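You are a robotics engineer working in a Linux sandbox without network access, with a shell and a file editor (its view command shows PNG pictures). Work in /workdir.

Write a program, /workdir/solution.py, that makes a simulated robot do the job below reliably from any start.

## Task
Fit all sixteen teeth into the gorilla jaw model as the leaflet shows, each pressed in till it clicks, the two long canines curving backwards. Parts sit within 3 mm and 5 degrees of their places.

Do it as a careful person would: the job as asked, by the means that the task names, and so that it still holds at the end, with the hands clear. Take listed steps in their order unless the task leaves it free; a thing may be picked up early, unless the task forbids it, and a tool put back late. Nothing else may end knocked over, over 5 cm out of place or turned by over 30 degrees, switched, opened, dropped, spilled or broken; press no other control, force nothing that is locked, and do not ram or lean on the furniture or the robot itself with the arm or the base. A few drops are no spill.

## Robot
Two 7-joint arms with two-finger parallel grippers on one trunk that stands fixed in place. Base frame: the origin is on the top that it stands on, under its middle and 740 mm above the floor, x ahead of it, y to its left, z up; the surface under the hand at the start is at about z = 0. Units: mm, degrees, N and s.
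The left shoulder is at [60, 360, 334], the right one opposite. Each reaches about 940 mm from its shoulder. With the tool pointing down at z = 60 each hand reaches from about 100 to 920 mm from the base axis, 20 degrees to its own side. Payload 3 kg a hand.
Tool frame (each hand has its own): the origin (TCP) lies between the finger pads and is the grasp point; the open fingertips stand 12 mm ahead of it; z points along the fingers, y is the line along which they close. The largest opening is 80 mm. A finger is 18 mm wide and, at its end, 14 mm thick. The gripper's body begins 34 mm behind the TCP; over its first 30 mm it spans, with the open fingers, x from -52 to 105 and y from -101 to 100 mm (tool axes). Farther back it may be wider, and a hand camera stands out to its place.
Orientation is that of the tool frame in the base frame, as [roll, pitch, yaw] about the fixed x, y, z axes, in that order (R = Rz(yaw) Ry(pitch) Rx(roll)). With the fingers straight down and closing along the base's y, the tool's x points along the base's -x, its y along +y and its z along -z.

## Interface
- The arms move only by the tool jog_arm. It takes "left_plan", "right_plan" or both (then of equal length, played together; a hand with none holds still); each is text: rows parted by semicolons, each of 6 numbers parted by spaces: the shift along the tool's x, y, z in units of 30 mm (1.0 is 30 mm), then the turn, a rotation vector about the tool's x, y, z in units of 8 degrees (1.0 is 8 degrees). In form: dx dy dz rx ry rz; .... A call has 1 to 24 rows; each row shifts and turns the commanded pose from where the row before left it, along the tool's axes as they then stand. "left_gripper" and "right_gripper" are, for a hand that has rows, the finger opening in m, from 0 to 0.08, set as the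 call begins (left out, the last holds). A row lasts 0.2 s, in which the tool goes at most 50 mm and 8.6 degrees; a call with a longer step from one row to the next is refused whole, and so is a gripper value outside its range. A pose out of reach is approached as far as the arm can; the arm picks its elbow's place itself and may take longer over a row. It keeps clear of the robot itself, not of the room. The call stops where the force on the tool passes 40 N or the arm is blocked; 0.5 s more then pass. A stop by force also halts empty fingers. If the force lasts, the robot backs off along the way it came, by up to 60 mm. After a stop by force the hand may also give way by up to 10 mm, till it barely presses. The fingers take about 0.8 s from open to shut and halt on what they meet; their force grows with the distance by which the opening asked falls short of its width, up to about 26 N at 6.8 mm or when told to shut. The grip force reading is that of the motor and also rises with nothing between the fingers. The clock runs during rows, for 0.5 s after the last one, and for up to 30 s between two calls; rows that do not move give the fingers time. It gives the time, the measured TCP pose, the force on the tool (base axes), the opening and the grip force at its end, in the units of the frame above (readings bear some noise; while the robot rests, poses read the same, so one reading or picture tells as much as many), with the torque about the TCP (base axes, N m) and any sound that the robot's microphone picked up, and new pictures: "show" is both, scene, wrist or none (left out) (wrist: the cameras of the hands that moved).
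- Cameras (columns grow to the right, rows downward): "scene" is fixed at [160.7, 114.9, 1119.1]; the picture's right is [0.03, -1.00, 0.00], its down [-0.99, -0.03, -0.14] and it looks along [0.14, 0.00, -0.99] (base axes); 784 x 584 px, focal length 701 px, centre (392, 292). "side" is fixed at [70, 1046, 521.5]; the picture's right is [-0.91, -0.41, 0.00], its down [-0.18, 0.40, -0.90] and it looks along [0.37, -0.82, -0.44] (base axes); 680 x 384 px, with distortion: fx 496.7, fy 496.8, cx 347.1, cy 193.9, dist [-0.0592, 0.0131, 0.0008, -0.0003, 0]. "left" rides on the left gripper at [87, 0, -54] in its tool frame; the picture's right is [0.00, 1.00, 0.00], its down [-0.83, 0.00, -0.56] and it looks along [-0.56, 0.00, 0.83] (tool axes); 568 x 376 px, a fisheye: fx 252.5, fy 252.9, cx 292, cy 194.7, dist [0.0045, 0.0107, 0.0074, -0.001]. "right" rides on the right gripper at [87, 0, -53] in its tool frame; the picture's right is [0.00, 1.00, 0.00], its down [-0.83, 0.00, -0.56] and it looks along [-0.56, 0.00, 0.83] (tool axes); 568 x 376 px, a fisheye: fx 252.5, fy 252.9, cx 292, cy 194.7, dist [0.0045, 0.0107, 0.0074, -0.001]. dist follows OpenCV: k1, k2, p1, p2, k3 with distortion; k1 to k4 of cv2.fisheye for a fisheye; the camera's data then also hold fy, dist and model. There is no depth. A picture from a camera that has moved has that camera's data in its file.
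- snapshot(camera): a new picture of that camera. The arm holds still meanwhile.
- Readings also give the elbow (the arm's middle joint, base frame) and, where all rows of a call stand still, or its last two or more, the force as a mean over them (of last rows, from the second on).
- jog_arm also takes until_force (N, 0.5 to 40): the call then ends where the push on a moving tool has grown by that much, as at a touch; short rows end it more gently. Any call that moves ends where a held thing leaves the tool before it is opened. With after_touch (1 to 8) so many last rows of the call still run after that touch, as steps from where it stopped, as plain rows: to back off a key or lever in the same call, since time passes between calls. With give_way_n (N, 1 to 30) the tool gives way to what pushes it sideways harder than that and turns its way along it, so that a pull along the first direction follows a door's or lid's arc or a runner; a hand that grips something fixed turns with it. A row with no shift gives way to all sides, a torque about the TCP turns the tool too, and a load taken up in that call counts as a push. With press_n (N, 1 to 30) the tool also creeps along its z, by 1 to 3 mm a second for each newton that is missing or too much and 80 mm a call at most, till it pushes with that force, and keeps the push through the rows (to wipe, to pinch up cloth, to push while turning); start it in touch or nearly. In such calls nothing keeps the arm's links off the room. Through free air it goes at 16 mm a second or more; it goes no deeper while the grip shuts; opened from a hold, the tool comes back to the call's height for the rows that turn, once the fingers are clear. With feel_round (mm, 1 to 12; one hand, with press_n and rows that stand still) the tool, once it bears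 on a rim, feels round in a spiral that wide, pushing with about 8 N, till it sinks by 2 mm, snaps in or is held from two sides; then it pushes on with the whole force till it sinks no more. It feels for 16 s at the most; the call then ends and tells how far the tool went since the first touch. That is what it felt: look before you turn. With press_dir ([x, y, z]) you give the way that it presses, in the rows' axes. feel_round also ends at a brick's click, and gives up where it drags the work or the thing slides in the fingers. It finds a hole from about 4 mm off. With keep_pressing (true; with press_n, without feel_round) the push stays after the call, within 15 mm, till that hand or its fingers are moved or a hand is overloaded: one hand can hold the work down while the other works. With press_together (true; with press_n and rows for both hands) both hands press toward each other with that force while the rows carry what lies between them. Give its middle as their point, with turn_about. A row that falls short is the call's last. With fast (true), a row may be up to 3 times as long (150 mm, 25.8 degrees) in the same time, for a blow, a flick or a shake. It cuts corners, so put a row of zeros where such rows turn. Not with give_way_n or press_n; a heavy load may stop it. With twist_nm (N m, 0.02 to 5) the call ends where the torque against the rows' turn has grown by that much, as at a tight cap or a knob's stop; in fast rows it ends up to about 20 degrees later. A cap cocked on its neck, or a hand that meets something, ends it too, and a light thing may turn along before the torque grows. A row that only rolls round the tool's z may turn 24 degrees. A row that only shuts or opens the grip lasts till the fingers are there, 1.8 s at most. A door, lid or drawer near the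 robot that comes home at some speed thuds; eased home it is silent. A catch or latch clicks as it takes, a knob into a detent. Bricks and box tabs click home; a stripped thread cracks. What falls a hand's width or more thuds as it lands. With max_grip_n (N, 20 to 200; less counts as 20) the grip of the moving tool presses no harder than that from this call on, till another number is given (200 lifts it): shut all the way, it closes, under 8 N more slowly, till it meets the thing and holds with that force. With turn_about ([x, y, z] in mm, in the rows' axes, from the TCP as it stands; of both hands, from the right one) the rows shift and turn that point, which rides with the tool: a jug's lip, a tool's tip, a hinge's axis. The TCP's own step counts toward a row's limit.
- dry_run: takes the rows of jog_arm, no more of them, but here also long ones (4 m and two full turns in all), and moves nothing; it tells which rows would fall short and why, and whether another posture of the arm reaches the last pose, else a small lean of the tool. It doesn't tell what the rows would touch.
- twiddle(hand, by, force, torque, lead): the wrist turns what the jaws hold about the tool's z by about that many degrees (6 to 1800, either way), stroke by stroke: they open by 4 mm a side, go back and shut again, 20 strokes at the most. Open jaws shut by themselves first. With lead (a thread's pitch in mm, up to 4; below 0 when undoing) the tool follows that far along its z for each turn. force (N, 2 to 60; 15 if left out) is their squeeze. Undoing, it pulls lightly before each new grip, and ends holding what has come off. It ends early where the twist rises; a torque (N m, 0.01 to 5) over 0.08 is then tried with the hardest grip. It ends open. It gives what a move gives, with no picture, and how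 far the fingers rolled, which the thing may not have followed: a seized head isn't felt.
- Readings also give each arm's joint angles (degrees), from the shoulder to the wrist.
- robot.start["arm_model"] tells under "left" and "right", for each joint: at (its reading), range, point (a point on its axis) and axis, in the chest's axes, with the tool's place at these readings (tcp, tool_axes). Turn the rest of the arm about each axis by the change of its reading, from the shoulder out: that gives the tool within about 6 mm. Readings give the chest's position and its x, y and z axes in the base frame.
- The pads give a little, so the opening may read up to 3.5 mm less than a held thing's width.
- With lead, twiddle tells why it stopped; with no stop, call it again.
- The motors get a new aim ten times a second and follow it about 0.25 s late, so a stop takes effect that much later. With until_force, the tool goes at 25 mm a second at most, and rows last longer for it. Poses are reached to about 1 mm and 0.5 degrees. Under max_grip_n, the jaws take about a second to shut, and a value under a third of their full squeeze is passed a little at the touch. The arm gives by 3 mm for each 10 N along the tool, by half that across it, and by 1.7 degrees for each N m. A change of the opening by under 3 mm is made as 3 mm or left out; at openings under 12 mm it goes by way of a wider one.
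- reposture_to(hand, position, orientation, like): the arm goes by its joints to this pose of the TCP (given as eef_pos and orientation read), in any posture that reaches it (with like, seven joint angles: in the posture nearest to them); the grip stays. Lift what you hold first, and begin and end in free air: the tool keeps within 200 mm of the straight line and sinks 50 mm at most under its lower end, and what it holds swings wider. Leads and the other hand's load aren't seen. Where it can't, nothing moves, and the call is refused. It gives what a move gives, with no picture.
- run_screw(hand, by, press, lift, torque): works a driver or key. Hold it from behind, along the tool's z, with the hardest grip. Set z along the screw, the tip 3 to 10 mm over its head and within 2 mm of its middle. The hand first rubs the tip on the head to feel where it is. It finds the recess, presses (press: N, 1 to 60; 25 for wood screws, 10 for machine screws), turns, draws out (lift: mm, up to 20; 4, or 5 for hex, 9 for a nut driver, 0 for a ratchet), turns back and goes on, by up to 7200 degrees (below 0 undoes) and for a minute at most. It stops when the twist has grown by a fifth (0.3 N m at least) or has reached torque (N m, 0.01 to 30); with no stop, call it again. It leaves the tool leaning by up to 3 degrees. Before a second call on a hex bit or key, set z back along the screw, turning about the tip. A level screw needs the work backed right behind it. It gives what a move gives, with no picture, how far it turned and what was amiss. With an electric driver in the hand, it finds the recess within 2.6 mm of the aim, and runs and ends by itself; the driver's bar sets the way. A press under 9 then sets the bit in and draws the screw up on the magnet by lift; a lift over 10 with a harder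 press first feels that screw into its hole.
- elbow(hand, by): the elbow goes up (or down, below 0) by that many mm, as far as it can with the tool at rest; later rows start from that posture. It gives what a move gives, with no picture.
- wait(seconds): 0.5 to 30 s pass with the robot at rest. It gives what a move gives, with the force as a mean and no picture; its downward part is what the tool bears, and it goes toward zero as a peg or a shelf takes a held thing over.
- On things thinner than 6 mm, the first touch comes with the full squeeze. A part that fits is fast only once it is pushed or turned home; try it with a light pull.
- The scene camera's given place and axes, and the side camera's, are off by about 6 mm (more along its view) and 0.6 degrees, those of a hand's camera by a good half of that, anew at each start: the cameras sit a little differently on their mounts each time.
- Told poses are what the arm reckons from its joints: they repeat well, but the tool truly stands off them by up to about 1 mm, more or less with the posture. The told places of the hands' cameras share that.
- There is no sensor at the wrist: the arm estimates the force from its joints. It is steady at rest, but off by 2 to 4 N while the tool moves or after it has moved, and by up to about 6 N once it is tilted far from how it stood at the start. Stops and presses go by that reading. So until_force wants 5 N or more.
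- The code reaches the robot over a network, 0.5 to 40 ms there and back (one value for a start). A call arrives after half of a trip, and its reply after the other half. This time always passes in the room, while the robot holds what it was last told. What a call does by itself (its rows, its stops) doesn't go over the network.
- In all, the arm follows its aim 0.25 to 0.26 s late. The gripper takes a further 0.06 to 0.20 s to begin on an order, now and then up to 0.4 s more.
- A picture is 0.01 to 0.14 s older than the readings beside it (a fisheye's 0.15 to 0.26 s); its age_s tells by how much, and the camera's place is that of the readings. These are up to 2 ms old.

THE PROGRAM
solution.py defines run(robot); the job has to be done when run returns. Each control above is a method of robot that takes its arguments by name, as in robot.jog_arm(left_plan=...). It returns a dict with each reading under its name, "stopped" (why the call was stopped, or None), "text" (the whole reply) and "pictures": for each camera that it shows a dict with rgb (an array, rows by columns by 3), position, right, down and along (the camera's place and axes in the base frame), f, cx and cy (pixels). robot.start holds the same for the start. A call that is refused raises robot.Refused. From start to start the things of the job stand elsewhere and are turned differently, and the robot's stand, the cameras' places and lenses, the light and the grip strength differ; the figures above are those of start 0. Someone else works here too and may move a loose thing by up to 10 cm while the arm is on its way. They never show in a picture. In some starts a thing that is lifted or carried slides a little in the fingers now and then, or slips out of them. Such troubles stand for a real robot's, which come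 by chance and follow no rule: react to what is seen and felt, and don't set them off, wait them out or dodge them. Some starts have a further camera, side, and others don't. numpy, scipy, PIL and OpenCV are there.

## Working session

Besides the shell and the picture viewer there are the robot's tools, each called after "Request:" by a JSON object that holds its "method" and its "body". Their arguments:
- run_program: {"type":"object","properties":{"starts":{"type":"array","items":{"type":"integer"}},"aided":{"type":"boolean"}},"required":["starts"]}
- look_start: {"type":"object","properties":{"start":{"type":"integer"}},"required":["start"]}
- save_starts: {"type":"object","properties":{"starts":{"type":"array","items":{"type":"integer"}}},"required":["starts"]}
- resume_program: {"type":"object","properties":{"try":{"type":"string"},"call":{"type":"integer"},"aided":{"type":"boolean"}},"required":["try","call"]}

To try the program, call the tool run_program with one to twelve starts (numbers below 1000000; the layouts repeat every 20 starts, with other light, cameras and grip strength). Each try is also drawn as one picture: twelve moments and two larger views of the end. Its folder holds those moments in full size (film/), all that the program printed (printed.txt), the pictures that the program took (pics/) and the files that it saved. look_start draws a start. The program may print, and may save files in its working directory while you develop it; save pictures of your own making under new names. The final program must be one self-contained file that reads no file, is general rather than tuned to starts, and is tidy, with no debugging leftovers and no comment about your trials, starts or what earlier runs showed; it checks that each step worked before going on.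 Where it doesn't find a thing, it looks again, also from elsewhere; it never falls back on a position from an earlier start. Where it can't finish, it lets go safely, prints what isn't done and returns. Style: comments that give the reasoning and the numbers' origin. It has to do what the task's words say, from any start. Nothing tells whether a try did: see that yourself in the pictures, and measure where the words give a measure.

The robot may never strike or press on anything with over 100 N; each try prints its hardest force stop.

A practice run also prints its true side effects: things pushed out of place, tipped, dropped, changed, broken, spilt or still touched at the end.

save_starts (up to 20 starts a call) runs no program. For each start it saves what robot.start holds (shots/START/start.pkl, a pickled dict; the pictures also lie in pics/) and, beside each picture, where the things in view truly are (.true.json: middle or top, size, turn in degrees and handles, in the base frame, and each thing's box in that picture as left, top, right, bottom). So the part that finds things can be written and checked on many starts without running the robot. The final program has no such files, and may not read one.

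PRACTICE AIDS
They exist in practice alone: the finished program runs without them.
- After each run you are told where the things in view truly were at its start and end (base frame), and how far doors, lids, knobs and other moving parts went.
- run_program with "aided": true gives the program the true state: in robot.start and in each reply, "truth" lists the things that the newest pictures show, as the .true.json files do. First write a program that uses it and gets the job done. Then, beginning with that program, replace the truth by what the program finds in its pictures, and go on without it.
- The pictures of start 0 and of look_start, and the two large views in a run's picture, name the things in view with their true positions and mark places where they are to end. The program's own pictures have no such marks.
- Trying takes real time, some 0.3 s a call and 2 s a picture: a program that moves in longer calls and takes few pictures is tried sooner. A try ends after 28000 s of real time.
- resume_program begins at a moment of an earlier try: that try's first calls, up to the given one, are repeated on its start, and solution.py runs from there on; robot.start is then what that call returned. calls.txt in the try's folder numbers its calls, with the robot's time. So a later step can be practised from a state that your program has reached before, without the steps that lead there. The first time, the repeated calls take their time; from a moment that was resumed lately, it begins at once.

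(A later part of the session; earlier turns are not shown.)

```bash
cd /workdir && cat src/h_job.py
```

```text
# ---------------------------------------------------------------- the job

TOUCH = 10.  # N; the force reading is off by up to 6 N with nothing touched


def find_held(view, guess, R, p, gap):
    """The tooth in a hand at this pose, for it may have slid or turned between the pads."""
    # In the fingers' shade a crown may look black, and its sides can't be told from the pads.
    side, view = np.array([[[-60, gap / 2 - 2, -40], [60, 60, 60]]]), copy(view)
    view.hand, view.evidence = [(R, p, side), (R @ rz(180), p, side)], view.evidence + view.shows["dark"][..., None]
    ray = unit(guess.middle - view.p)
    axes = np.c_[ray, R[:, 1], np.cross(ray, R[:, 1])]

    def rated(start, spread):
        tooth, met = fit_tooth(view, start, spread, axes=axes, reaches=(8, 6, 4, 3, 2))
        total, mean = Sketch(view, tooth).support(view.evidence)
        slid = np.hypot(length(tooth.middle - guess.middle) / 30, length(turn_of(tooth.R @ guess.R.T)) / 60)
        return total * met * np.exp(-slid ** 2) * (mean > .2), met, tooth

    # A picture tells little of depth and pitch, so the grip is believed as long as the outline agrees with it.
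    score, met, tooth = rated(guess, (.6, 1, 2, 3, 1, 2))
    if met > .75 and score > 0 and length(tooth.middle - guess.middle) < 2.5:
        return tooth
    starts = [guess, tooth]
    for roll, count in ((0, 6), (-40, 2), (40, 2)):  # taken by two corners, it rolls till its sides lie on the pads
        rolled = guess.turned(turn(roll * guess.R[:, 2]), guess.p)
        moved = [rolled.turned(turn(pitch * R[:, 1]), guess.middle).moved(np.eye(3), R @ (x, 0, z))
                 for x, z, pitch in grid(range(-12, 13, 4), range(-8, 13, 4), range(-45, 46, 15))]
        starts += sorted(moved, key=lambda start: -Sketch(view, start).support(view.evidence)[0])[:count]
    score, met, tooth = max([(1.1 * score, met, tooth)] + [rated(start, (3, 1, 3, 3, 8, 3)) for start in starts],
                            key=lambda option: option[0])
    if score <= 0 or met < .45:
        raise Setback(f"the {guess.kind} doesn't show in the hand")
    return tooth


class Job:
    def __init__(self, robot):
        self.robot, readings = robot, dict(robot.start)
        self.arms = [Arm(robot, name, readings) for name in ("left", "right")]
        self.world = self.planner = None
        self.lost = dict.fromkeys(ORDER, 0)  # teeth that even a search of the whole table didn't turn up
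        self.hints = []  # where a tooth was last seen before it went missing

    # ------------------------------------------------------------ going about

    @staticmethod
    def rise(arm):
        """To the height of travel; each time that the robot balks, 20 mm more towards the middle of the reach."""
        (R, p), slant = arm.aim, 20 * min(arm.balks, 4)
        high = arm.above(R, p) + np.clip(arm.shoulder + (400, 0, 0) - p, -slant, slant) * (1, 1, 0)
        if length((high - p)[:2]) > 1 and p[2] < TRAVEL - HOVER:
            with suppress(Setback):  # straight out of its place first, as far as that goes
                arm.reach(R, p + HOVER * UP)
        if p[2] < TRAVEL - 1:
            arm.reach(R, high)

    def travel(self, stop):
        """Up, and over to the place above a stop. The other arm waits aside."""
        for arm in sorted(self.arms, key=lambda arm: arm is stop.arm):
            goal = stop if arm is stop.arm else arm.rest
            high = arm.above(goal.R, goal.p)
            if length(arm.aim[1] - high) > 3 or length(turn_of(arm.aim[0].T @ goal.R)) > 1:
                self.rise(arm)
                *detour, last = self.planner.route(arm, goal.q)
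                for q in detour:
                    arm.swing(q)
                arm.swing(last, (goal.R, high))

    def hover(self, stop, height):
        """Come to at least this height over a stop and take a picture. Empty fingers open wide, out of the view."""
        self.travel(stop)
        arm, obstacles, p = stop.arm, self.world.obstacles(stop.tooth), stop.p + height * UP
        boxes = hand_boxes(0, stop.gap if arm.load else 80.)
        # Where they have no room for that, the hand stays higher up, or else further back.
        places = [p + more * UP - back * stop.R[:, 2] * (1, 1, 0)
                  for back in (0, 15, 30, 45) for more in np.arange(0, max(TRAVEL - p[2], 1), 10)]
        p = next((place for place in places if hand_room(obstacles, boxes, stop.R, place) > 3), places[-1])
        arm.reach(stop.R, p, gap=None if arm.load else 80., rest=3)  # a picture is up to 0.26 s old
        return arm.look()

    def look_at(self, point, arms, distance=250., azimuth=0., slope=85.):
        """A picture of a point, from as near this direction as an arm can go."""
        stops = [Stop(*looking(point, distance + back, azimuth + aside, slope - flatter),
                      abs(aside) / 15 + flatter / 8 + back / 20)
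                 for aside in range(-150, 181, 30) for flatter in (0, 15, 30) for back in (0, 60)]
        stop = self.planner.best([stop for stop in stops if stop.p[2] >= TRAVEL], arms)
        if stop is None:
            raise Setback("no arm can look there")
        return self.hover(stop, 0.)

    # ------------------------------------------------------------ seeing

    def survey(self):
        """Find the fixtures in the scene picture, then everything more exactly with the hands."""
        for arm in self.arms:  # over the leaflet, which is 260 mm high, and aside
            arm.reach(arm.aim[0], np.r_[arm.aim[1][:2], 380.])
        for arm in self.arms:
            p = PARK * (1, arm.side, 1)
            arm.swing(arm.solve(DOWN[None], p[None])[0][0], (DOWN, p))
        scene = View(self.robot.snapshot(camera="scene")["pictures"]["scene"])
        jaw = Jaw(*search(scene, Jaw, (400, 0), (280, 450), range(0, 360, 3), 4), Jaw.SOCKETS)
        # Begun at the end nearer the camera's post, the incisors leave the hand room to lean away from that.
        if length(jaw.place([1, 0, 0])) < length(jaw.p):
            jaw.holes = [replace(socket, x=-socket.x) for socket in jaw.holes]
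        racks = [Rack(*search(scene, Rack, (400, jaw.p[1] + arm.side * 330), (280, 260), range(0, 180, 3), 4), [])
                 for arm in self.arms]
        leaflet = Leaflet(*search(scene, Leaflet, (580, 0), (160, 450), range(-20, 21, 2), 5), [])
        self.world = world = World(jaw, racks, leaflet)
        world.widen(scene)
        if "side" in self.robot.start["pictures"]:
            x, y, z = self.robot.start["pictures"]["side"]["position"]
            world.furniture = np.vstack([world.furniture, post(x, y, 50, z + 40)])
        self.planner = Planner(world, self.arms)
        for arm, rack in zip(self.arms, racks):
            self.survey_side(arm, rack)
        view = self.look_at(leaflet.p, self.arms, 330, slope=70)  # teeth may lie at its foot, where every mm counts
        leaflet.yaw, leaflet.p = search(view, Leaflet, leaflet.p, (21, 21), leaflet.yaw + np.arange(-8, 9) / 2, 1.5)
        world.take_in(view)

    def survey_side(self, arm, rack):
        """Look at the jaw and a rack from all round; their rims also tell how the camera sits on the hand."""
        world, jaw = self.world, self.world.jaw
        views = [self.look_at(jaw.p + 50 * UP, [arm], 230, azimuth * arm.side, slope)
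                 for azimuth, slope in ((0, 70), (-70, 60), (60, 80))]
        before = jaw.p
        jaw.yaw, jaw.p = search(views[0], Jaw, jaw.p, (36, 36), jaw.yaw + np.arange(-4, 5), 1.5)
        arm.mount = adjust(views, [(jaw, jaw.holes)], world.solids, arm.mount)[0]
        if arm is self.arms[0]:  # the scene camera errs alike for all that it shows
            for fixture in (world.leaflet, *world.racks):
                fixture.p = fixture.p + (jaw.p - before) * (1, 1, 0)
        views.append(self.look_at(rack.p, [arm], 290))
        rack.yaw, rack.p = search(views[-1], Rack, rack.p, (36, 36), rack.yaw + np.arange(-4, 5), 1.5)
        adjust(views[-1:], [(rack, [])], world.solids)
        rack.holes = read_holes(views[-1], rack)
        # From over its corners, for a rack hides the teeth that lie against it.
        views += [self.look_at(rack.p + (x, y * arm.side, 0), [arm], 270)
                  for x, y in ((90, -130), (-70, -130), (-70, 130), (90, 130))]
        arm.mount, met = adjust(views, [(jaw, jaw.holes), (rack, rack.holes)], world.solids, arm.mount, 3., (3, 2, 2))
        if (met[:, 1] < .6 * met[:, 0]).any():
            raise Setback("the jaw or a rack isn't where it seemed to be")
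        for view in views:
            world.take_in(view)

    def refresh(self, view, fixture, point):
        """Refit a fixture to its rims near a point. False where they don't show as they should."""
        holes = [hole for hole in self.world.empty(fixture)
                 if length(fixture.local(point)[:2] - (hole.x, hole.y)) < 90]
        before = fixture.yaw, fixture.p
        (seen, met), = adjust([view], [(fixture, holes)], self.world.solids, loose=2., reaches=(5, 4, 3, 2))[1]
        if seen < 8 or met < .55 * seen:
            fixture.yaw, fixture.p = before
        return seen < 8 or met >= .55 * seen

    def find_again(self, fixture, arms):
        """Look for a fixture that seems to have been moved, by 10 cm at the most. True if it has been."""
        view, before = self.look_at(fixture.p + fixture.TOP * UP, arms, 330), fixture.place(fixture.BLOCKS[0])
        if not self.refresh(view, fixture, fixture.p):
            fixture.yaw, fixture.p = search(view, type(fixture), fixture.p, (130, 130),
                                            fixture.yaw + np.arange(-40, 41, 2), 2)
            adjust([view], [(fixture, self.world.empty(fixture))], self.world.solids)
        self.world.take_in(view)
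        return length(fixture.place(fixture.BLOCKS[0]) - before).max() > 4

    def follow(self, view, point, search_lost=True):
        """Keep up with the fixtures near a point: they are light, and a finger or somebody may have moved them."""
        lost = [fixture for fixture in self.world.fixtures
                if fixture.covers(point, 45) and not self.refresh(view, fixture, point)]
        if search_lost and any([self.find_again(fixture, self.arms) for fixture in lost]):
            raise Setback("a rack or the jaw has been moved")

    def missing(self, kind):
        """How many teeth of a kind are neither fitted nor known to be anywhere."""
        return len(self.world.open_sockets(kind)) - sum(t.kind == kind and t.trust > .3 for t in self.world.teeth)

    def seek(self, azimuth=0.):
        """Look at all that is doubtful, where a tooth was lost, and then everywhere, till none is missing."""
        world, looked = self.world, []
        everywhere = list(grid(np.linspace(260, world.edge - 150, 3), np.arange(-600, 601, 200), [0]))
        while any(self.missing(kind) > self.lost[kind] for kind in ORDER):
            doubtful = [t.middle for t in world.teeth if t.trust <= .3] + [s[:3] for s in world.strays]
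            here = (self.hints or [world.jaw.p])[-1]
            points = [(p, 200.) for p in sorted(doubtful, key=lambda p: length(p - here))] + [
                (p, 300.) for p in self.hints[::-1] + sorted(everywhere, key=lambda p: length(p - here))]
            points = [(p, d) for p, d in points if all(length((p - q)[:2]) > 30 or d < e for q, e in looked)]
            if not points:
                break
            looked.append(points[0])
            with suppress(Setback):  # a place that can't be looked at is left out
                point, distance = points[0]
                view = self.look_at(point, self.arms, distance, azimuth)
                self.follow(view, point)
                world.take_in(view)
        self.hints, self.lost = [], {kind: max(self.missing(kind), 0) for kind in ORDER}

    def inspect(self):
        """See from above that every tooth that clicked is in its socket; if not, that socket is open again."""
        world, jaw = self.world, self.world.jaw
        view = self.look_at(jaw.p + jaw.TOP * UP, self.arms, 230)
        self.follow(view, jaw.p)
        for socket in list(world.fitted):
            rows, columns, labels = Sketch(view, jaw.seated(socket)).pixels()
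            if view.shows["ivory"][rows, columns][labels == LABELS.index("ivory")].mean() < .25:
                world.fitted.remove(socket)

    # ------------------------------------------------------------ taking and bringing

    @staticmethod
    def alike(stop, other):
        """So that a picture taken for the one serves for the other."""
        return (stop.arm is other.arm and length((stop.p - other.p)[:2]) < 15
                and length(turn_of(stop.R.T @ other.R)) < 20)

    def approach(self, stop, plan):
        """Bring a hand over a tooth. plan gives the possible stops for it, and is asked again after a close look."""
        world, daring = self.world, self.planner.daring + 1  # a close look makes things surer
        for look in range(4):
            tooth, view = stop.tooth, self.hover(stop, HOVER)
            self.follow(view, tooth.p, search_lost=look == 0)
            if view.plain(tooth, world.solids() + world.pale_solids()) > .6:  # else the last picture has to do
                tooth.trust = 0.
            world.take_in(view)
            same = [t for t in world.teeth
                    if t.kind == tooth.kind and length(t.middle - tooth.middle) < 14 and t.trust > .3]
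            if not same:
                self.hints.append(tooth.middle)
                raise Setback(f"the {tooth.kind} isn't where it was")
            self.planner.daring = daring
            before, stop = stop, min(plan(same[0]), key=self.planner.effort, default=None)
            if stop is None:
                raise Setback(f"from close by, there is no room to take the {tooth.kind}")
            if self.alike(stop, before):
                stop.arm.grip(stop.gap)
                stop.arm.reach(stop.R, np.r_[stop.p[:2], stop.arm.aim[1][2]])
                return stop
        raise Setback(f"the plan for the {tooth.kind} doesn't settle")

    def take(self, stop):
        arm, tooth = stop.arm, stop.tooth
        arm.reach(stop.R, stop.p, until_force=TOUCH)
        width = arm.grip(0)
        self.world.teeth.remove(tooth)
        self.hints.append(tooth.middle)
        arm.load = stop
        if not min(2 * tooth.shape.half.min(), stop.hold.width) - 5 < width < stop.hold.width + 3:
            arm.release(stop.gap)
            self.world.teeth.append(replace(tooth, trust=0.))
            raise Setback(f"the fingers missed the {tooth.kind}")

    def bring(self, take, targets):
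        """Carry the held tooth over the best target and aim there from a picture; gives the stop to go down to."""
        arm, kind = take.arm, take.tooth.kind
        stop = self.planner.best(list(targets(take.hold)), [arm])
        for _ in range(4):
            if stop is None:
                raise Setback(f"the {kind} can't be brought anywhere as it is held")
            # With its tip 25 mm over the rim, the root doesn't hide the hole from the camera.
            view = self.hover(stop, 25 + SHAPES[kind].depth - stop.drop)
            if not arm.holding():
                raise Setback(f"the {kind} slipped out")
            R, p = arm.pose()
            held = find_held(view, arm.load.hold.tooth(kind, R, p), R, p, arm.read("finger_gap"))
            hold = Hold(held.R.T @ R, (p - held.p) @ held.R, take.hold.width)
            arm.load, view.hand[-1] = replace(take, hold=hold), held.solid(.5)
            if not self.refresh(view, stop.fixture, stop.tooth.p):
                self.find_again(stop.fixture, [arm])
            before, stop = stop, self.planner.best(list(targets(hold)), [arm])
            if stop and self.alike(stop, before):
                return stop
        raise Setback(f"the aim for the {kind} doesn't settle")

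    @staticmethod
    def enter(stop, short):
        """Lower a root into its hole, to this much short of the stop.

        Where the tip meets the rim, it is tried nearer the camera and farther from it:
        that is the way in which a picture errs most. A tip finds its hole from 2.4 mm off.
        """
        arm, along = stop.arm, unit(stop.R[:, 0] * (1, 1, 0))
        rim = stop.p[2] - stop.drop + stop.tooth.shape.depth  # the TCP's height at which the tip is level with it
        for aside in (0, 3, -3, 6, -6):
            p = stop.p + aside * along
            arm.reach(stop.R, np.r_[p[:2], max(arm.aim[1][2], rim + 5)])
            arm.move(stop.R, p + short * UP, until_force=TOUCH)
            if not arm.holding():
                break
            if arm.pose()[1][2] < rim - 5:
                return
            arm.reach(stop.R, np.r_[p[:2], max(arm.aim[1][2], rim) + 5])
        raise Setback(f"the {stop.tooth.kind}'s root didn't find the hole")

    def leave(self, stop):
        """Let go of the tooth at a stop. It is looked at again before it is next taken."""
        failures = stop.arm.load.tooth.failures
        stop.arm.release(stop.gap)
        self.world.teeth.append(replace(stop.tooth, trust=.5, failures=failures))

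    def stand_up(self, take, targets):
        """From lying to standing in a rack."""
        self.take(take)
        stop = self.bring(take, targets)
        self.enter(stop, 0.)
        self.leave(stop)

    def fit(self, take, targets):
        """From standing to its socket."""
        self.take(take)
        stop = self.bring(take, targets)
        arm, clicks = stop.arm, stop.arm.clicks
        self.enter(stop, 3.)
        # The arm is a spring of 3 mm for each 10 N, so steps of 2 mm raise the push by 7 N each.
        # A socket takes up to 25 N, and the reading may be 6 N off.
        for _ in range(14):
            if arm.clicks > clicks or arm.read("contact_force")[2] > 32 or not arm.holding():
                break
            if arm.shift(-2 * UP, step=1.)["stopped"]:
                break
        arm.move(*arm.pose())  # take the push off before the fingers let go
        if arm.clicks == clicks:
            self.leave(stop)
            raise Setback(f"the {take.tooth.kind} didn't click")
        arm.release(stop.gap)
        self.world.fitted.append(stop.hole)

    def shift(self, take, targets):
        """From a tight place to a clearing."""
        self.take(take)
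        stop = self.planner.best(list(targets(take.hold)), [take.arm])
        if stop is None:
            raise Setback(f"no clearing is in reach of the {take.tooth.kind}")
        self.set_down(stop)

    def drag(self, stop):
        """Out of a corner, under the fingertips. The arm's own give keeps up the push."""
        arm, tooth = stop.arm, stop.tooth
        if arm.move(stop.R, stop.p, until_force=TOUCH)["stopped"]:  # the hand then gives way till it barely presses
            arm.shift(-2.5 * UP)
        arm.shift(stop.way, step=3.)
        arm.shift(30 * UP)
        self.world.teeth.remove(tooth)
        self.world.teeth.append(replace(tooth.moved(np.eye(3), stop.way / 2), trust=0.))  # to be looked at

    def set_down(self, stop):
        arm = stop.arm
        self.travel(stop)
        arm.reach(stop.R, stop.p + HOVER * UP)
        if not arm.holding():
            raise Setback("the tooth slipped out")
        arm.move(stop.R, stop.p, until_force=TOUCH)
        self.leave(stop)

    def let_go(self):
        """Put back what a hand still holds; or note where it fell."""
        for arm in [arm for arm in self.arms if arm.load]:
            arm.grip(0)  # a stop may have halted the empty fingers
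            if arm.holding():
                self.set_down(arm.load)
            else:
                self.hints.append(arm.aim[1] * (1, 1, 0))
                arm.load = None

    # ------------------------------------------------------------ the whole

    def moves(self, kind):
        """Groups of moves that bring a tooth of this kind nearer its socket, the more direct ones first.

        A move is a tooth, what gives the stops to begin it with, and what carries it out from one of them.
        """
        world, planner = self.world, self.planner

        def carry(tooth, finish, holds, targets):
            return tooth, lambda seen: planner.pairs(seen, holds, targets, self.arms), partial(finish, targets=targets)

        def clear(tooth):
            return carry(tooth, self.shift, level_holds, partial(spot_stops, planner.spots(tooth)))

        def topple(tooth):
            return carry(tooth, self.shift, partial(level_holds, leans=(30, 45)),
                         partial(topple_stops, kind, planner.clearings(tooth.p, tooth)[:40:4]))

        # First those that have fallen across the sockets, or that the fitted ones would shut in.
        urgent = [tooth for tooth in world.teeth if tooth.floor == Jaw.TOP or planner.shut_in(tooth)]
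        yield [clear(tooth) for tooth in urgent]
        yield [(tooth, planner.drags, self.drag) for tooth in urgent]
        teeth = [tooth for tooth in world.teeth if tooth.kind == kind]
        yield [carry(tooth, self.fit, upright_holds, partial(planner.socket_stops, kind))
               for tooth in teeth if tooth.tilt < 30]
        seats = planner.seats(kind)
        yield [carry(tooth, self.stand_up, upright_holds if tooth.tilt < 30 else leaning_holds,
                     partial(rack_stops, seats)) for tooth in teeth if tooth.tilt < 135]
        yield [topple(tooth) for tooth in teeth if tooth.tilt >= 135]  # on its cusps
        # A tooth in a tight place is moved to a clearing; failing that, one that may be in its way.
        near = 130 if planner.daring else 60  # in the way of a hand that lies nearly flat, or just of the fingers
        others = [other for other in world.teeth if other not in teeth
                  and (other.floor or any(length(other.middle - tooth.middle) < near for tooth in teeth))]
        lying = [tooth for group in (teeth, others) for tooth in sorted(group, key=lambda tooth: tooth.failures)
                 if tooth.tilt >= 30 and (seats or tooth.floor)]
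        for tooth in lying:
            yield [clear(tooth)]
        for tooth in lying:
            yield [(tooth, planner.drags, self.drag)]

    def advance(self, kind):
        """Make the best move for this kind. False where there is none."""
        # A tooth that keeps failing waits till all else has been tried; so does a move with hardly any berth.
        for patience, daring in ((4, 0.), (9, 0.), (12, 2.2)):
            self.planner.daring = daring
            for group in self.moves(kind):
                options = [(stop, plan, move) for tooth, plan, move in group
                           if tooth.failures < patience for stop in plan(tooth)]
                if options:
                    stop, plan, move = min(options, key=lambda option: option[0].cost + option[0].tooth.failures)
                    stop.tooth.failures += 1
                    move(self.approach(stop, plan))
                    self.hints, self.planner.doubt = [], 0
                    return True
        return False

    def fit_all(self, kind):
        searches = 0
        for tooth in self.world.teeth:  # being moved out of another's way doesn't count against it
            tooth.failures = 0
        for _ in range(60):
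            try:
                self.let_go()
                if not self.world.open_sockets(kind):
                    self.inspect()
                    if not self.world.open_sockets(kind):
                        return
                self.seek(120. * searches)
                if not self.advance(kind):
                    searches += 1
                    if searches == 3:
                        return
                    self.lost[kind] = 0
                    for tooth in self.world.teeth:  # nothing can be done as things seem: look afresh
                        tooth.trust *= tooth.kind != kind
            except Setback as setback:
                print(f"Beginning anew: {setback}.")
                self.planner.rethink()

    def persist(self, step):
        """Try a step up to three times."""
        for _ in range(3):
            try:
                step()
                return True
            except Setback as setback:
                print(f"Trying again: {setback}.")
        return False

    def run(self):
        if not self.persist(self.survey):
            print("Not done: the jaw and the racks weren't found, so no tooth is fitted.")
            return
        for kind in ORDER:
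            self.fit_all(kind)
        self.persist(self.let_go)
        for arm in self.arms:
            self.persist(partial(self.travel, arm.rest))
        undone = [socket.kind for socket in self.world.jaw.holes if socket not in self.world.fitted]
        print(f"Not done: {', '.join(undone)}." if undone else "All sixteen teeth have clicked home.")


def run(robot):
    Job(robot).run()
```

```bash
cd /workdir && cat dev/dbg.py dev/rp.py dev/lg.py dev/mk.sh; ls runs | tail -20
```

```text
# ---- DEBUG WRAPPER (development only)
import pickle, time, traceback, resource
np.set_printoptions(precision=1, suppress=True, linewidth=250)
STOP_AFTER = None
FIRST = None
UPSIDE = 0
import builtins; print0 = builtins.print
class _Done(Exception): pass
def run(robot):
    log = open('log.txt', 'w'); pics = []
    class Spy:
        Refused = robot.Refused; start = robot.start
        def __getattr__(s, name):
            def call(**kw):
                r = getattr(robot, name)(**kw); s.n += 1
                if name == 'snapshot':
                    cam = kw['camera']; tr = r.get('truth')
                    if tr is not None: s.truth = tr
                    w = job.world
                    pics.append(dict(cam=cam, n=s.n, pic=dict(r['pictures'][cam], rgb=stash(r['pictures'][cam]['rgb'])), truth=tr, where=[f.name for f in traceback.extract_stack()[-7:-1]],
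                        read={k: v for k, v in {**job.arms[0].readings, **r}.items() if k not in ('pictures', 'text', 'arm_model', 'truth')}, eye={a.name: a.eye for a in job.arms}, mat={a.name: a.mat for a in job.arms},
                        mount={a.name: a.mount.copy() for a in job.arms}, world=dump(w)))
                    say(f'   [{s.n}] pic {len(pics)-1} {cam}')
                else:
                    h = 'left' if 'left_plan' in kw or kw.get('hand') == 'left' else 'right'
                    if r['stopped'] or r.get('heard') or s.verbose:
                        say(f"   [{s.n}] {name} {h} p={np.array(r[h+'_eef_pos'])} F={np.array(r[h+'_contact_force'])} gap={r[h+'_finger_gap']} heard={r.get('heard')} stop={r['stopped']}")
                return r
            return call
    raw = open('rgb.bin', 'wb')
    def stash(a):
        at = raw.tell(); raw.write(np.ascontiguousarray(a, np.uint8).tobytes()); raw.flush(); return (at, a.shape)
    def dump(w):
        if w is None: return None
        f = lambda x: (x.yaw, x.p.copy(), [(h.kind, h.x, h.y, h.yaw) for h in x.holes])
        return dict(jaw=f(w.jaw), racks=[f(r) for r in w.racks], leaflet=f(w.leaflet), fitted=[w.jaw.holes.index(h) for h in w.fitted],
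                    teeth=[(t.kind, t.R, t.p, t.floor, t.trust, t.failures) for t in w.teeth], strays=list(w.strays), furniture=w.furniture, span=w.span)
    def say(*a): print0(*a, file=log, flush=True)
    spy = Spy(); spy.__dict__.update(n=0, verbose=False, truth=None)
    job = Job(spy); said = []
    def hush(*a):
        said.append(a); say('PRINT', *a)
        if len(said) < 7 or not a[0].startswith('Beginning'): print0(*a)
    globals()['print'] = hush
    confirm0 = Arm.confirm
    def confirm(a, reply):
        aim = a.aim
        try: confirm0(a, reply)
        except Setback:
            say('  SHORT', spy.n, a.name, 'aim', aim[1], 'is', a.pose()[1], 'turn', turn_of(a.pose()[0].T @ aim[0]), 'q', a.read('joint angles'), '|', reply['text'][:420].replace('\n', ' ')); raise
    Arm.confirm = confirm
    def tstr(t): return f'{t.kind} mid={t.middle} tilt={t.tilt:.0f} head={bearing(t.R[:,2]):.0f} floor={t.floor} trust={t.trust:.2f} fail={t.failures}'
    def sstr(s): return f'{s.arm.name} p={s.p} lean={angle_between(-s.R[:,2],UP):.0f} slack={s.slack} w={s.hold.width:.1f} cost={s.cost:.1f} drop={s.drop:.1f}' + (f' hole=({s.hole.x:.0f},{s.hole.y:.0f})' if s.hole else '')
    def err(t, fix=None):
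        tr = [x for x in spy.truth or [] if 'tooth' in x['name']]
        if not tr: return ''
        V = t.shape.vertices; c = t.p + t.R @ ((V.max(0) + V.min(0)) / 2); x = min(tr, key=lambda x: length(c - x['centre']))
        return f" | err={c - x['centre']} true {x['name'][0]} tilt={x['tilt']}"
    def wrap(name, before=None, after=None):
        f = getattr(job, name)
        def g(*a, **k):
            if before: before(*a, **k)
            try: r = f(*a, **k)
            except Setback as e:
                if name in ('advance', 'let_go', 'look_at', 'inspect', 'survey'): say('!! SETBACK', name, e)
                raise
            finally:
                if name == 'advance': spy.verbose = False
            if after: after(r, *a, **k)
            return r
        setattr(job, name, g)
    def begin(s, plan):
        import inspect
        m = inspect.currentframe().f_back.f_back.f_locals['move']; n = getattr(getattr(m, 'func', m), '__name__')
    wrap('approach', begin)
    wrap('advance', after=lambda r, *a: (r or say('!! SETBACK advance no move'), (_ for _ in ()).throw(_Done()) if STOP_AFTER and len(job.world.fitted) >= STOP_AFTER else None))
    wrap('take', after=lambda r, s: say('  took', tstr(s.tooth), sstr(s), 'gap', s.arm.read('finger_gap'), err(s.tooth)))
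    def brought(r, *a): say('  bring', sstr(r)); spy.verbose = True
    wrap('bring', after=brought)
    held0 = find_held
    def held(view, g, R, p, gap):
        pics[-1]['held'] = (g.kind, g.R, g.p); t = held0(view, g, R, p, gap)
        say('  in hand: shift', (t.middle - g.middle) @ R, 'turn', turn_of(t.R @ g.R.T) @ R, 'support %.2f' % Sketch(view, t).support(view.evidence)[1], err(t)); return t
    globals()['find_held'] = held
    wrap('inspect', after=lambda r: say('  inspected', len(job.world.fitted)))
    st = {}
    wrap('refresh', lambda v, f, p: st.update(p=f.p, yaw=f.yaw), lambda r, v, f, p: say('  refresh', type(f).__name__, r, f.p - st['p'], '%.2f' % (f.yaw - st['yaw'])))
    def surveyed(r):
        w = job.world; say('survey: jaw', w.jaw.p, w.jaw.yaw, 'mounts', [a.mount for a in job.arms], 'holes', [''.join(h.kind[0].upper() if h.yaw else h.kind[0] for h in r.holes) for r in w.racks], 'strays', len(w.strays))
        for t in w.teeth: say('   ', tstr(t))
        if FIRST:
            job.seek()
            for kind, xy, n in FIRST:
                t = min((t for t in w.teeth if t.kind == kind), key=lambda t: length(t.middle[:2] - xy))
                for o in w.teeth: o.failures = 0 if o is t else 20
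                for _ in range(n):
                    try: job.let_go(); job.seek(); job.advance(kind)
                    except Setback as e: print0(e); job.planner.rethink()
            raise _Done()
        if UPSIDE:
            job.seek(); P = job.planner
            for _ in range(UPSIDE):
                for t in [t for t in w.teeth if t.kind == 'molar' and 30 < t.tilt < 135]:
                    pl = P.clearings(t.p, t)[:40:4]
                    tg = lambda h: [replace(s, cost=s.cost - s.tooth.tilt / 4) for s in topple_stops('molar', pl, h) if s.tooth.tilt > 135]
                    hs = lambda t: [h for h in level_holds(t, (45,)) if list(tg(h))]
                    plan = lambda seen: P.pairs(seen, hs, tg, job.arms); move = partial(job.shift, targets=tg); st_ = plan(t)
                    if st_:
                        def go(move=move): move(job.approach(min(st_, key=lambda s: s.cost), plan))
                        try: go()
                        except Setback as e: print0(e); job.let_go()
                        break
            for t in w.teeth:
                if t.kind == 'molar': t.trust = 0
            job.fit_all('molar'); raise _Done()
        if STOP_AFTER == 0: job.seek(); raise _Done()
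    wrap('survey', after=surveyed); wrap('let_go'); wrap('look_at')
    try: job.run()
    except _Done: pass
    except Exception: print0(traceback.format_exc()[-300:]); say(traceback.format_exc())
    finally:
        pickle.dump(dict(pics=pics, world=dump(job.world), start={k: v for k, v in robot.start.items() if k != 'pictures'}), open('log.pkl', 'wb'))
        globals()['find_held'] = held0; Arm.confirm = confirm0; print0('calls', spy.n, 'pics', len(pics), 'fitted', len(job.world.fitted), 'cpu %.0f' % time.process_time(), 'MB', resource.getrusage(0).ru_maxrss >> 10)
import pickle,sys,time
exec(open('/workdir/dev/core.py').read())
sys.path.insert(0,'/workdir/dev'); import geo
np.set_printoptions(precision=1,suppress=True,linewidth=200)
def load(run):
    L=pickle.load(open(f'/workdir/runs/{run}/log.pkl','rb'))
    for d in L['pics']:
        if isinstance(d['pic']['rgb'],tuple): d['pic']['rgb']=np.memmap(f'/workdir/runs/{run}/rgb.bin',np.uint8,'r',d['pic']['rgb'][0],d['pic']['rgb'][1])
    return L
def mkworld(d):
    H=lambda hs:[Hole(*h) for h in hs]
    w=World(Jaw(d['jaw'][0],d['jaw'][1],H(d['jaw'][2])),[Rack(r[0],r[1],H(r[2])) for r in d['racks']],Leaflet(*d['leaflet'][:2],[]))
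    w.fitted=[w.jaw.holes[i] for i in d['fitted']]; w.teeth=[Tooth(*t) for t in d['teeth']]; w.strays=list(d['strays']); w.span=d.get('span',[-460,690])
    return w
def restore(L,i,world=None):
    d=L['pics'][i]
    class Rb:
        start=dict(L['start'],pictures={c:dict(position=np.zeros(3)) for c in ('left','right')}); Refused=RuntimeError
        def snapshot(s,camera): return dict(pictures={camera:d['pic']})
    job=Job(Rb()); rd=job.arms[0].readings; rd.update(d['read'])
    for a in job.arms:
        a.aim=a.pose(); a.mount=d['mount'][a.name]; own=[e for e in L['pics'] if e['cam']==a.name][:8]
        if 'eye' in d: a.eye=d['eye'][a.name]; a.mat=d['mat'][a.name]
        else:
            a.eye=np.mean([(e['pic']['position']-np.array(e['read'][a.name+'_eef_pos']))@Rotation.from_euler('xyz',e['read'][a.name+'_orientation'],degrees=True).as_matrix() for e in own],0)
            a.mat=mat_colour(own[0]['pic']['rgb'].astype(np.float32))
    job.world=mkworld(world or d['world']) if d['world'] else None; job.planner=Planner(job.world,job.arms)
    arm=job.arms[d['cam']=='right']
    return job,arm,(arm.look() if d['cam']!='scene' else View(d['pic']))
def overlay(v,teeth,strays=(),sc=1.5,fixtures=()):
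    im=np.clip(cv2.resize(v.rgb,None,fx=sc,fy=sc,interpolation=cv2.INTER_CUBIC),0,255)
    def dots(P,c):
        for u in (v.project(P)+.5)*sc-.5:
            if abs(u).max()<5000: cv2.circle(im,(int(round(u[0])),int(round(u[1]))),0,c,-1)
    for t in teeth:
        if not v.frames(t.p,-20) or v.sight(t.p)<.5: continue
        dots(Sketch(v,t).edges(2,[])[0],(255,0,255))
        u=v.project(t.middle)*sc; cv2.putText(im,t.kind[0],(int(u[0]),int(u[1])),0,.5,(0,0,0),1)
    for f in fixtures:
        for h in f.holes: dots(f.place(hole_border(f,h)[0]),(255,255,0))
        dots(f.place(border(0,0,f.HALF,f.BLOCKS[0,1,2],30,1)[0]),(255,255,0))
    for s in strays:
        u=v.project(s[:3])*sc; cv2.circle(im,(int(u[0]),int(u[1])),int(s[3]*v.sight(s[:3])*sc),(255,0,0),1)
    return im
def centre(t): V=t.shape.vertices; return t.p+t.R@((V.max(0)+V.min(0))/2)
def after(L,i): return L['pics'][i+1]['world'] if i+1<len(L['pics']) else L['world']
def show(run,idx,out='/workdir/v/o.png',cols=2,sc=1.25,crop=None):
    L=load(run); ims=[]
    for i in idx:
        job,arm,v=restore(L,i,after(L,i)); w=job.world
        im=overlay(v,w.teeth,w.strays,sc,w.fixtures)
        if crop: im=im[int(crop[1]*sc):int(crop[3]*sc),int(crop[0]*sc):int(crop[2]*sc)].copy()
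        cv2.putText(im,str(i),(5,15),0,.5,(255,255,0),1); ims.append(im)
    geo.save(out,geo.tile(ims,cols))
def why(job,stops,without):
    w,P=job.world,job.planner; ob=w.obstacles(without); out=[]
    rooms=np.array([hand_room(ob,s.boxes(),s.R,s.p) for s in stops]); st=[s for s,r in zip(stops,rooms) if r>=0]
    out.append(f'n={len(stops)} room={len(st)} (max {rooms.max(initial=-99):.1f})')
    for arm in job.arms if st else ():
        R,p=np.array([s.R for s in st]),np.array([s.p for s in st]); hover, high = p + np.clip(TRAVEL - p[:, 2:], 0, HOVER) * UP, arm.above(R, p)
        q,a=arm.solve(R,p); q1,c=arm.solve(R,hover,q); q2,b=arm.solve(R,high,q1)
        ok=np.isfinite(a); ok1=ok&np.isfinite(c); ok2=ok1&np.isfinite(b); ok3=ok2&(a+b+c<21)
        tall=ob[ob[:,2]+ob[:,3]>45]
        lk=np.array([link_room(tall,np.array([x,y]))>0 for x,y in zip(arm.balls(q),arm.balls(q2))])&ok3
        pk=np.array([link_room(P.parked[arm],np.array([x,y]))>0 for s,x,y in zip(st,arm.balls(q),arm.balls(q2))])&lk
        al=np.vstack([tall,P.parked[arm]])
        hd=np.array([all(hand_room(al,s.boxes(),s.R,way)>0 for way in (h,(2*v+h)/3)) for s,h,v in zip(st,high,hover)])&pk
        out.append(f'{arm.name[0]}: ik {ok.sum()} hover {ok1.sum()} high {ok2.sum()} strain {ok3.sum()} link {lk.sum()} park {pk.sum()} hand {hd.sum()}')
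    return ' | '.join(out)
if __name__=='__main__':
    show(sys.argv[1],[int(a) for a in sys.argv[2].split(',')],cols=int(sys.argv[3]) if len(sys.argv)>3 else 2,sc=float(sys.argv[4]) if len(sys.argv)>4 else 1.25,crop=[int(a) for a in sys.argv[5].split(',')] if len(sys.argv)>5 else None)
import sys,re
# compact digest: one line per move
run=sys.argv[1]; lo=int(sys.argv[2]) if len(sys.argv)>2 else 0; hi=int(sys.argv[3]) if len(sys.argv)>3 else 999
blocks=[]; 
for l in open(f'/workdir/runs/{run}/log.txt'):
    if l.startswith('=='): blocks.append([l])
    elif blocks: blocks[-1].append(l)
last=None;n=0
for i,b in enumerate(blocks):
    m=re.match(r'== (\w+) (\w)\w+ mid=\[\s*(\S+)\s+(\S+)\s+(\S+?)\s*\] tilt=(\d+) head=(\S+)',b[0]); T=''.join(b)
    pics=re.findall(r'pic (\d+) (\w)',T); sb=re.findall(r'SETBACK \w+ (.*)',T)
    s=f"{m[1]} {m[2]} ({float(m[3]):.0f},{float(m[4]):.0f},{float(m[5]):.0f}) t{m[6]} h{m[7]}"+(' !! '+'; '.join(x[:60] for x in sb[:2]) if sb else '')
    if s==last: n+=1; continue
    if n and lo<=i<=hi: print('    x',n+1)
    n=0; last=s
    if lo<=i<=hi: print(i,s,('pics %s-%s%s'%(pics[0][0],pics[-1][0],pics[0][1])) if pics else '')
#!/bin/bash
# mk.sh [stop_after]: build the debug solution
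cd /workdir/src; cat a_base.py b_models.py c_view.py d_fix.py e_arm.py f_world.py g_plan.py h_job.py > /workdir/dev/core.py
cat /workdir/dev/core.py /workdir/dev/dbg.py | sed "s/^STOP_AFTER = None/STOP_AFTER = ${1:-None}/" > /workdir/solution.py
python -m pyflakes /workdir/dev/core.py 2>/dev/null || python -m py_compile /workdir/solution.py
027_start52
028_start37
029_start1
029_start2
030_start21
030_start22
030_start24
030_start25
030_start26
030_start29
030_start47
030_start57
031_start30
031_start31
031_start33
031_start34
031_start44
031_start46
031_start67
031_start77
```

```bash
cd /workdir && python dev/lg.py 031_start33 | head -60; python dev/rp.py 031_start33 66,67,68,69 2 1.25
```

```text
0 drag i (468,103,8) t87 h38 pics 18-19r
1 stand_up m (317,-137,14) t64 h-117 pics 20-21l
2 fit m (334,-208,34) t0 h0 pics 22-23l
3 stand_up m (264,326,14) t66 h37 pics 24-25r
4 fit m (323,178,35) t0 h0 pics 26-27r
5 stand_up m (276,-227,13) t65 h-179 pics 28-29r
6 fit m (323,178,35) t0 h0 pics 30-31r
7 shift m (434,339,15) t70 h150 pics 32-32l
8 stand_up m (500,270,15) t70 h150 pics 33-34r
9 fit m (334,277,34) t0 h0 pics 35-36r
10 shift m (242,-329,14) t65 h-171 pics 37-37l
11 stand_up m (260,-240,14) t65 h129 pics 38-39l
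12 fit m (334,-207,34) t0 h0 pics 40-41l
13 shift m (338,110,14) t69 h123 pics 42-42l
14 stand_up m (530,270,14) t69 h63 pics 43-44l
15 fit m (395,-303,34) t0 h0 pics 45-47l
16 stand_up p (239,147,10) t78 h-67 pics 48-49l
17 fit p (380,221,34) t0 h0 pics 50-51r
18 stand_up p (469,-402,11) t78 h-134 pics 52-53r
19 fit p (379,221,34) t0 h0 pics 54-55r
20 shift p (487,169,11) t79 h-66 pics 56-56r
21 stand_up p (500,270,11) t79 h54 pics 57-58l
22 fit p (380,221,34) t0 h0 pics 59-60r
23 shift p (432,-250,10) t78 h73 !! the premolar isn't where it was pics 61-62l
24 shift p (432,-251,11) t78 h72 !! the premolar isn't where it was pics 63-64l
25 shift p (432,-250,10) t78 h74 pics 65-65r
26 stand_up p (530,-450,10) t78 h-16 !! the premolar isn't where it was pics 66-68r
27 stand_up p (521,-459,11) t75 h14 !! the premolar isn't where it was pics 69-72r
28 stand_up p (522,-459,11) t76 h14 !! the premolar isn't where it was pics 73-76r
29 stand_up p (521,-459,11) t75 h14 !! the premolar isn't where it was pics 77-80r
30 stand_up p (522,-459,11) t74 h15 !! the premolar isn't where it was pics 81-83r
31 stand_up p (521,-459,12) t80 h-29 !! the premolar isn't where it was; no move pics 84-121r
32 stand_up p (522,-459,11) t77 h8 !! the premolar isn't where it was pics 122-125r
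33 stand_up p (522,-459,11) t78 h7 !! the premolar isn't where it was pics 126-129r
34 stand_up p (522,-459,11) t77 h8 !! the premolar isn't where it was pics 130-133r
35 stand_up p (522,-459,11) t77 h7 !! the premolar isn't where it was pics 134-137r
36 stand_up p (522,-460,11) t78 h8 !! the premolar isn't where it was pics 138-141r
37 stand_up p (522,-459,11) t77 h7 !! the premolar isn't where it was pics 142-145r
38 stand_up p (522,-459,11) t77 h8 !! the premolar isn't where it was pics 146-149r
39 stand_up p (522,-459,11) t78 h8 !! the premolar isn't where it was pics 150-153r
40 stand_up p (523,-458,11) t77 h9 !! the premolar isn't where it was pics 154-157r
41 stand_up p (522,-460,11) t77 h8 !! the premolar isn't where it was pics 158-161r
42 stand_up p (522,-459,11) t77 h9 !! the premolar isn't where it was pics 162-165r
43 stand_up p (522,-459,11) t77 h7 !! the premolar isn't where it was pics 166-169r
44 stand_up p (522,-459,11) t77 h8 !! the premolar isn't where it was pics 170-173r
45 stand_up p (522,-459,11) t77 h-1 !! the premolar isn't where it was pics 174-177r
46 stand_up p (522,-459,11) t77 h7 !! the premolar isn't where it was pics 178-181r
47 stand_up p (522,-459,11) t78 h8 !! the premolar isn't where it was pics 182-185r
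48 stand_up p (522,-460,11) t78 h8 !! the premolar isn't where it was pics 186-189r
49 stand_up p (522,-459,11) t77 h8 !! the premolar isn't where it was pics 190-191r
50 stand_up p (522,-459,11) t76 h-19 !! the premolar isn't where it was pics 192-195r
51 stand_up p (522,-459,11) t77 h8 !! the premolar isn't where it was pics 196-199r
52 stand_up p (522,-458,11) t77 h8 !! the premolar isn't where it was pics 200-203r
53 stand_up p (522,-459,11) t77 h6 !! the premolar isn't where it was pics 204-207r
54 stand_up p (522,-459,11) t77 h8 !! the premolar isn't where it was pics 208-211r
55 stand_up p (522,-460,11) t78 h9 !! the premolar isn't where it was pics 212-215r
56 stand_up p (522,-459,11) t78 h7 !! the premolar isn't where it was pics 216-219r
57 stand_up p (522,-459,11) t77 h7 !! the premolar isn't where it was pics 220-223r
    x 4
61 stand_up p (522,-459,11) t78 h8 !! the premolar isn't where it was pics 236-239r
```

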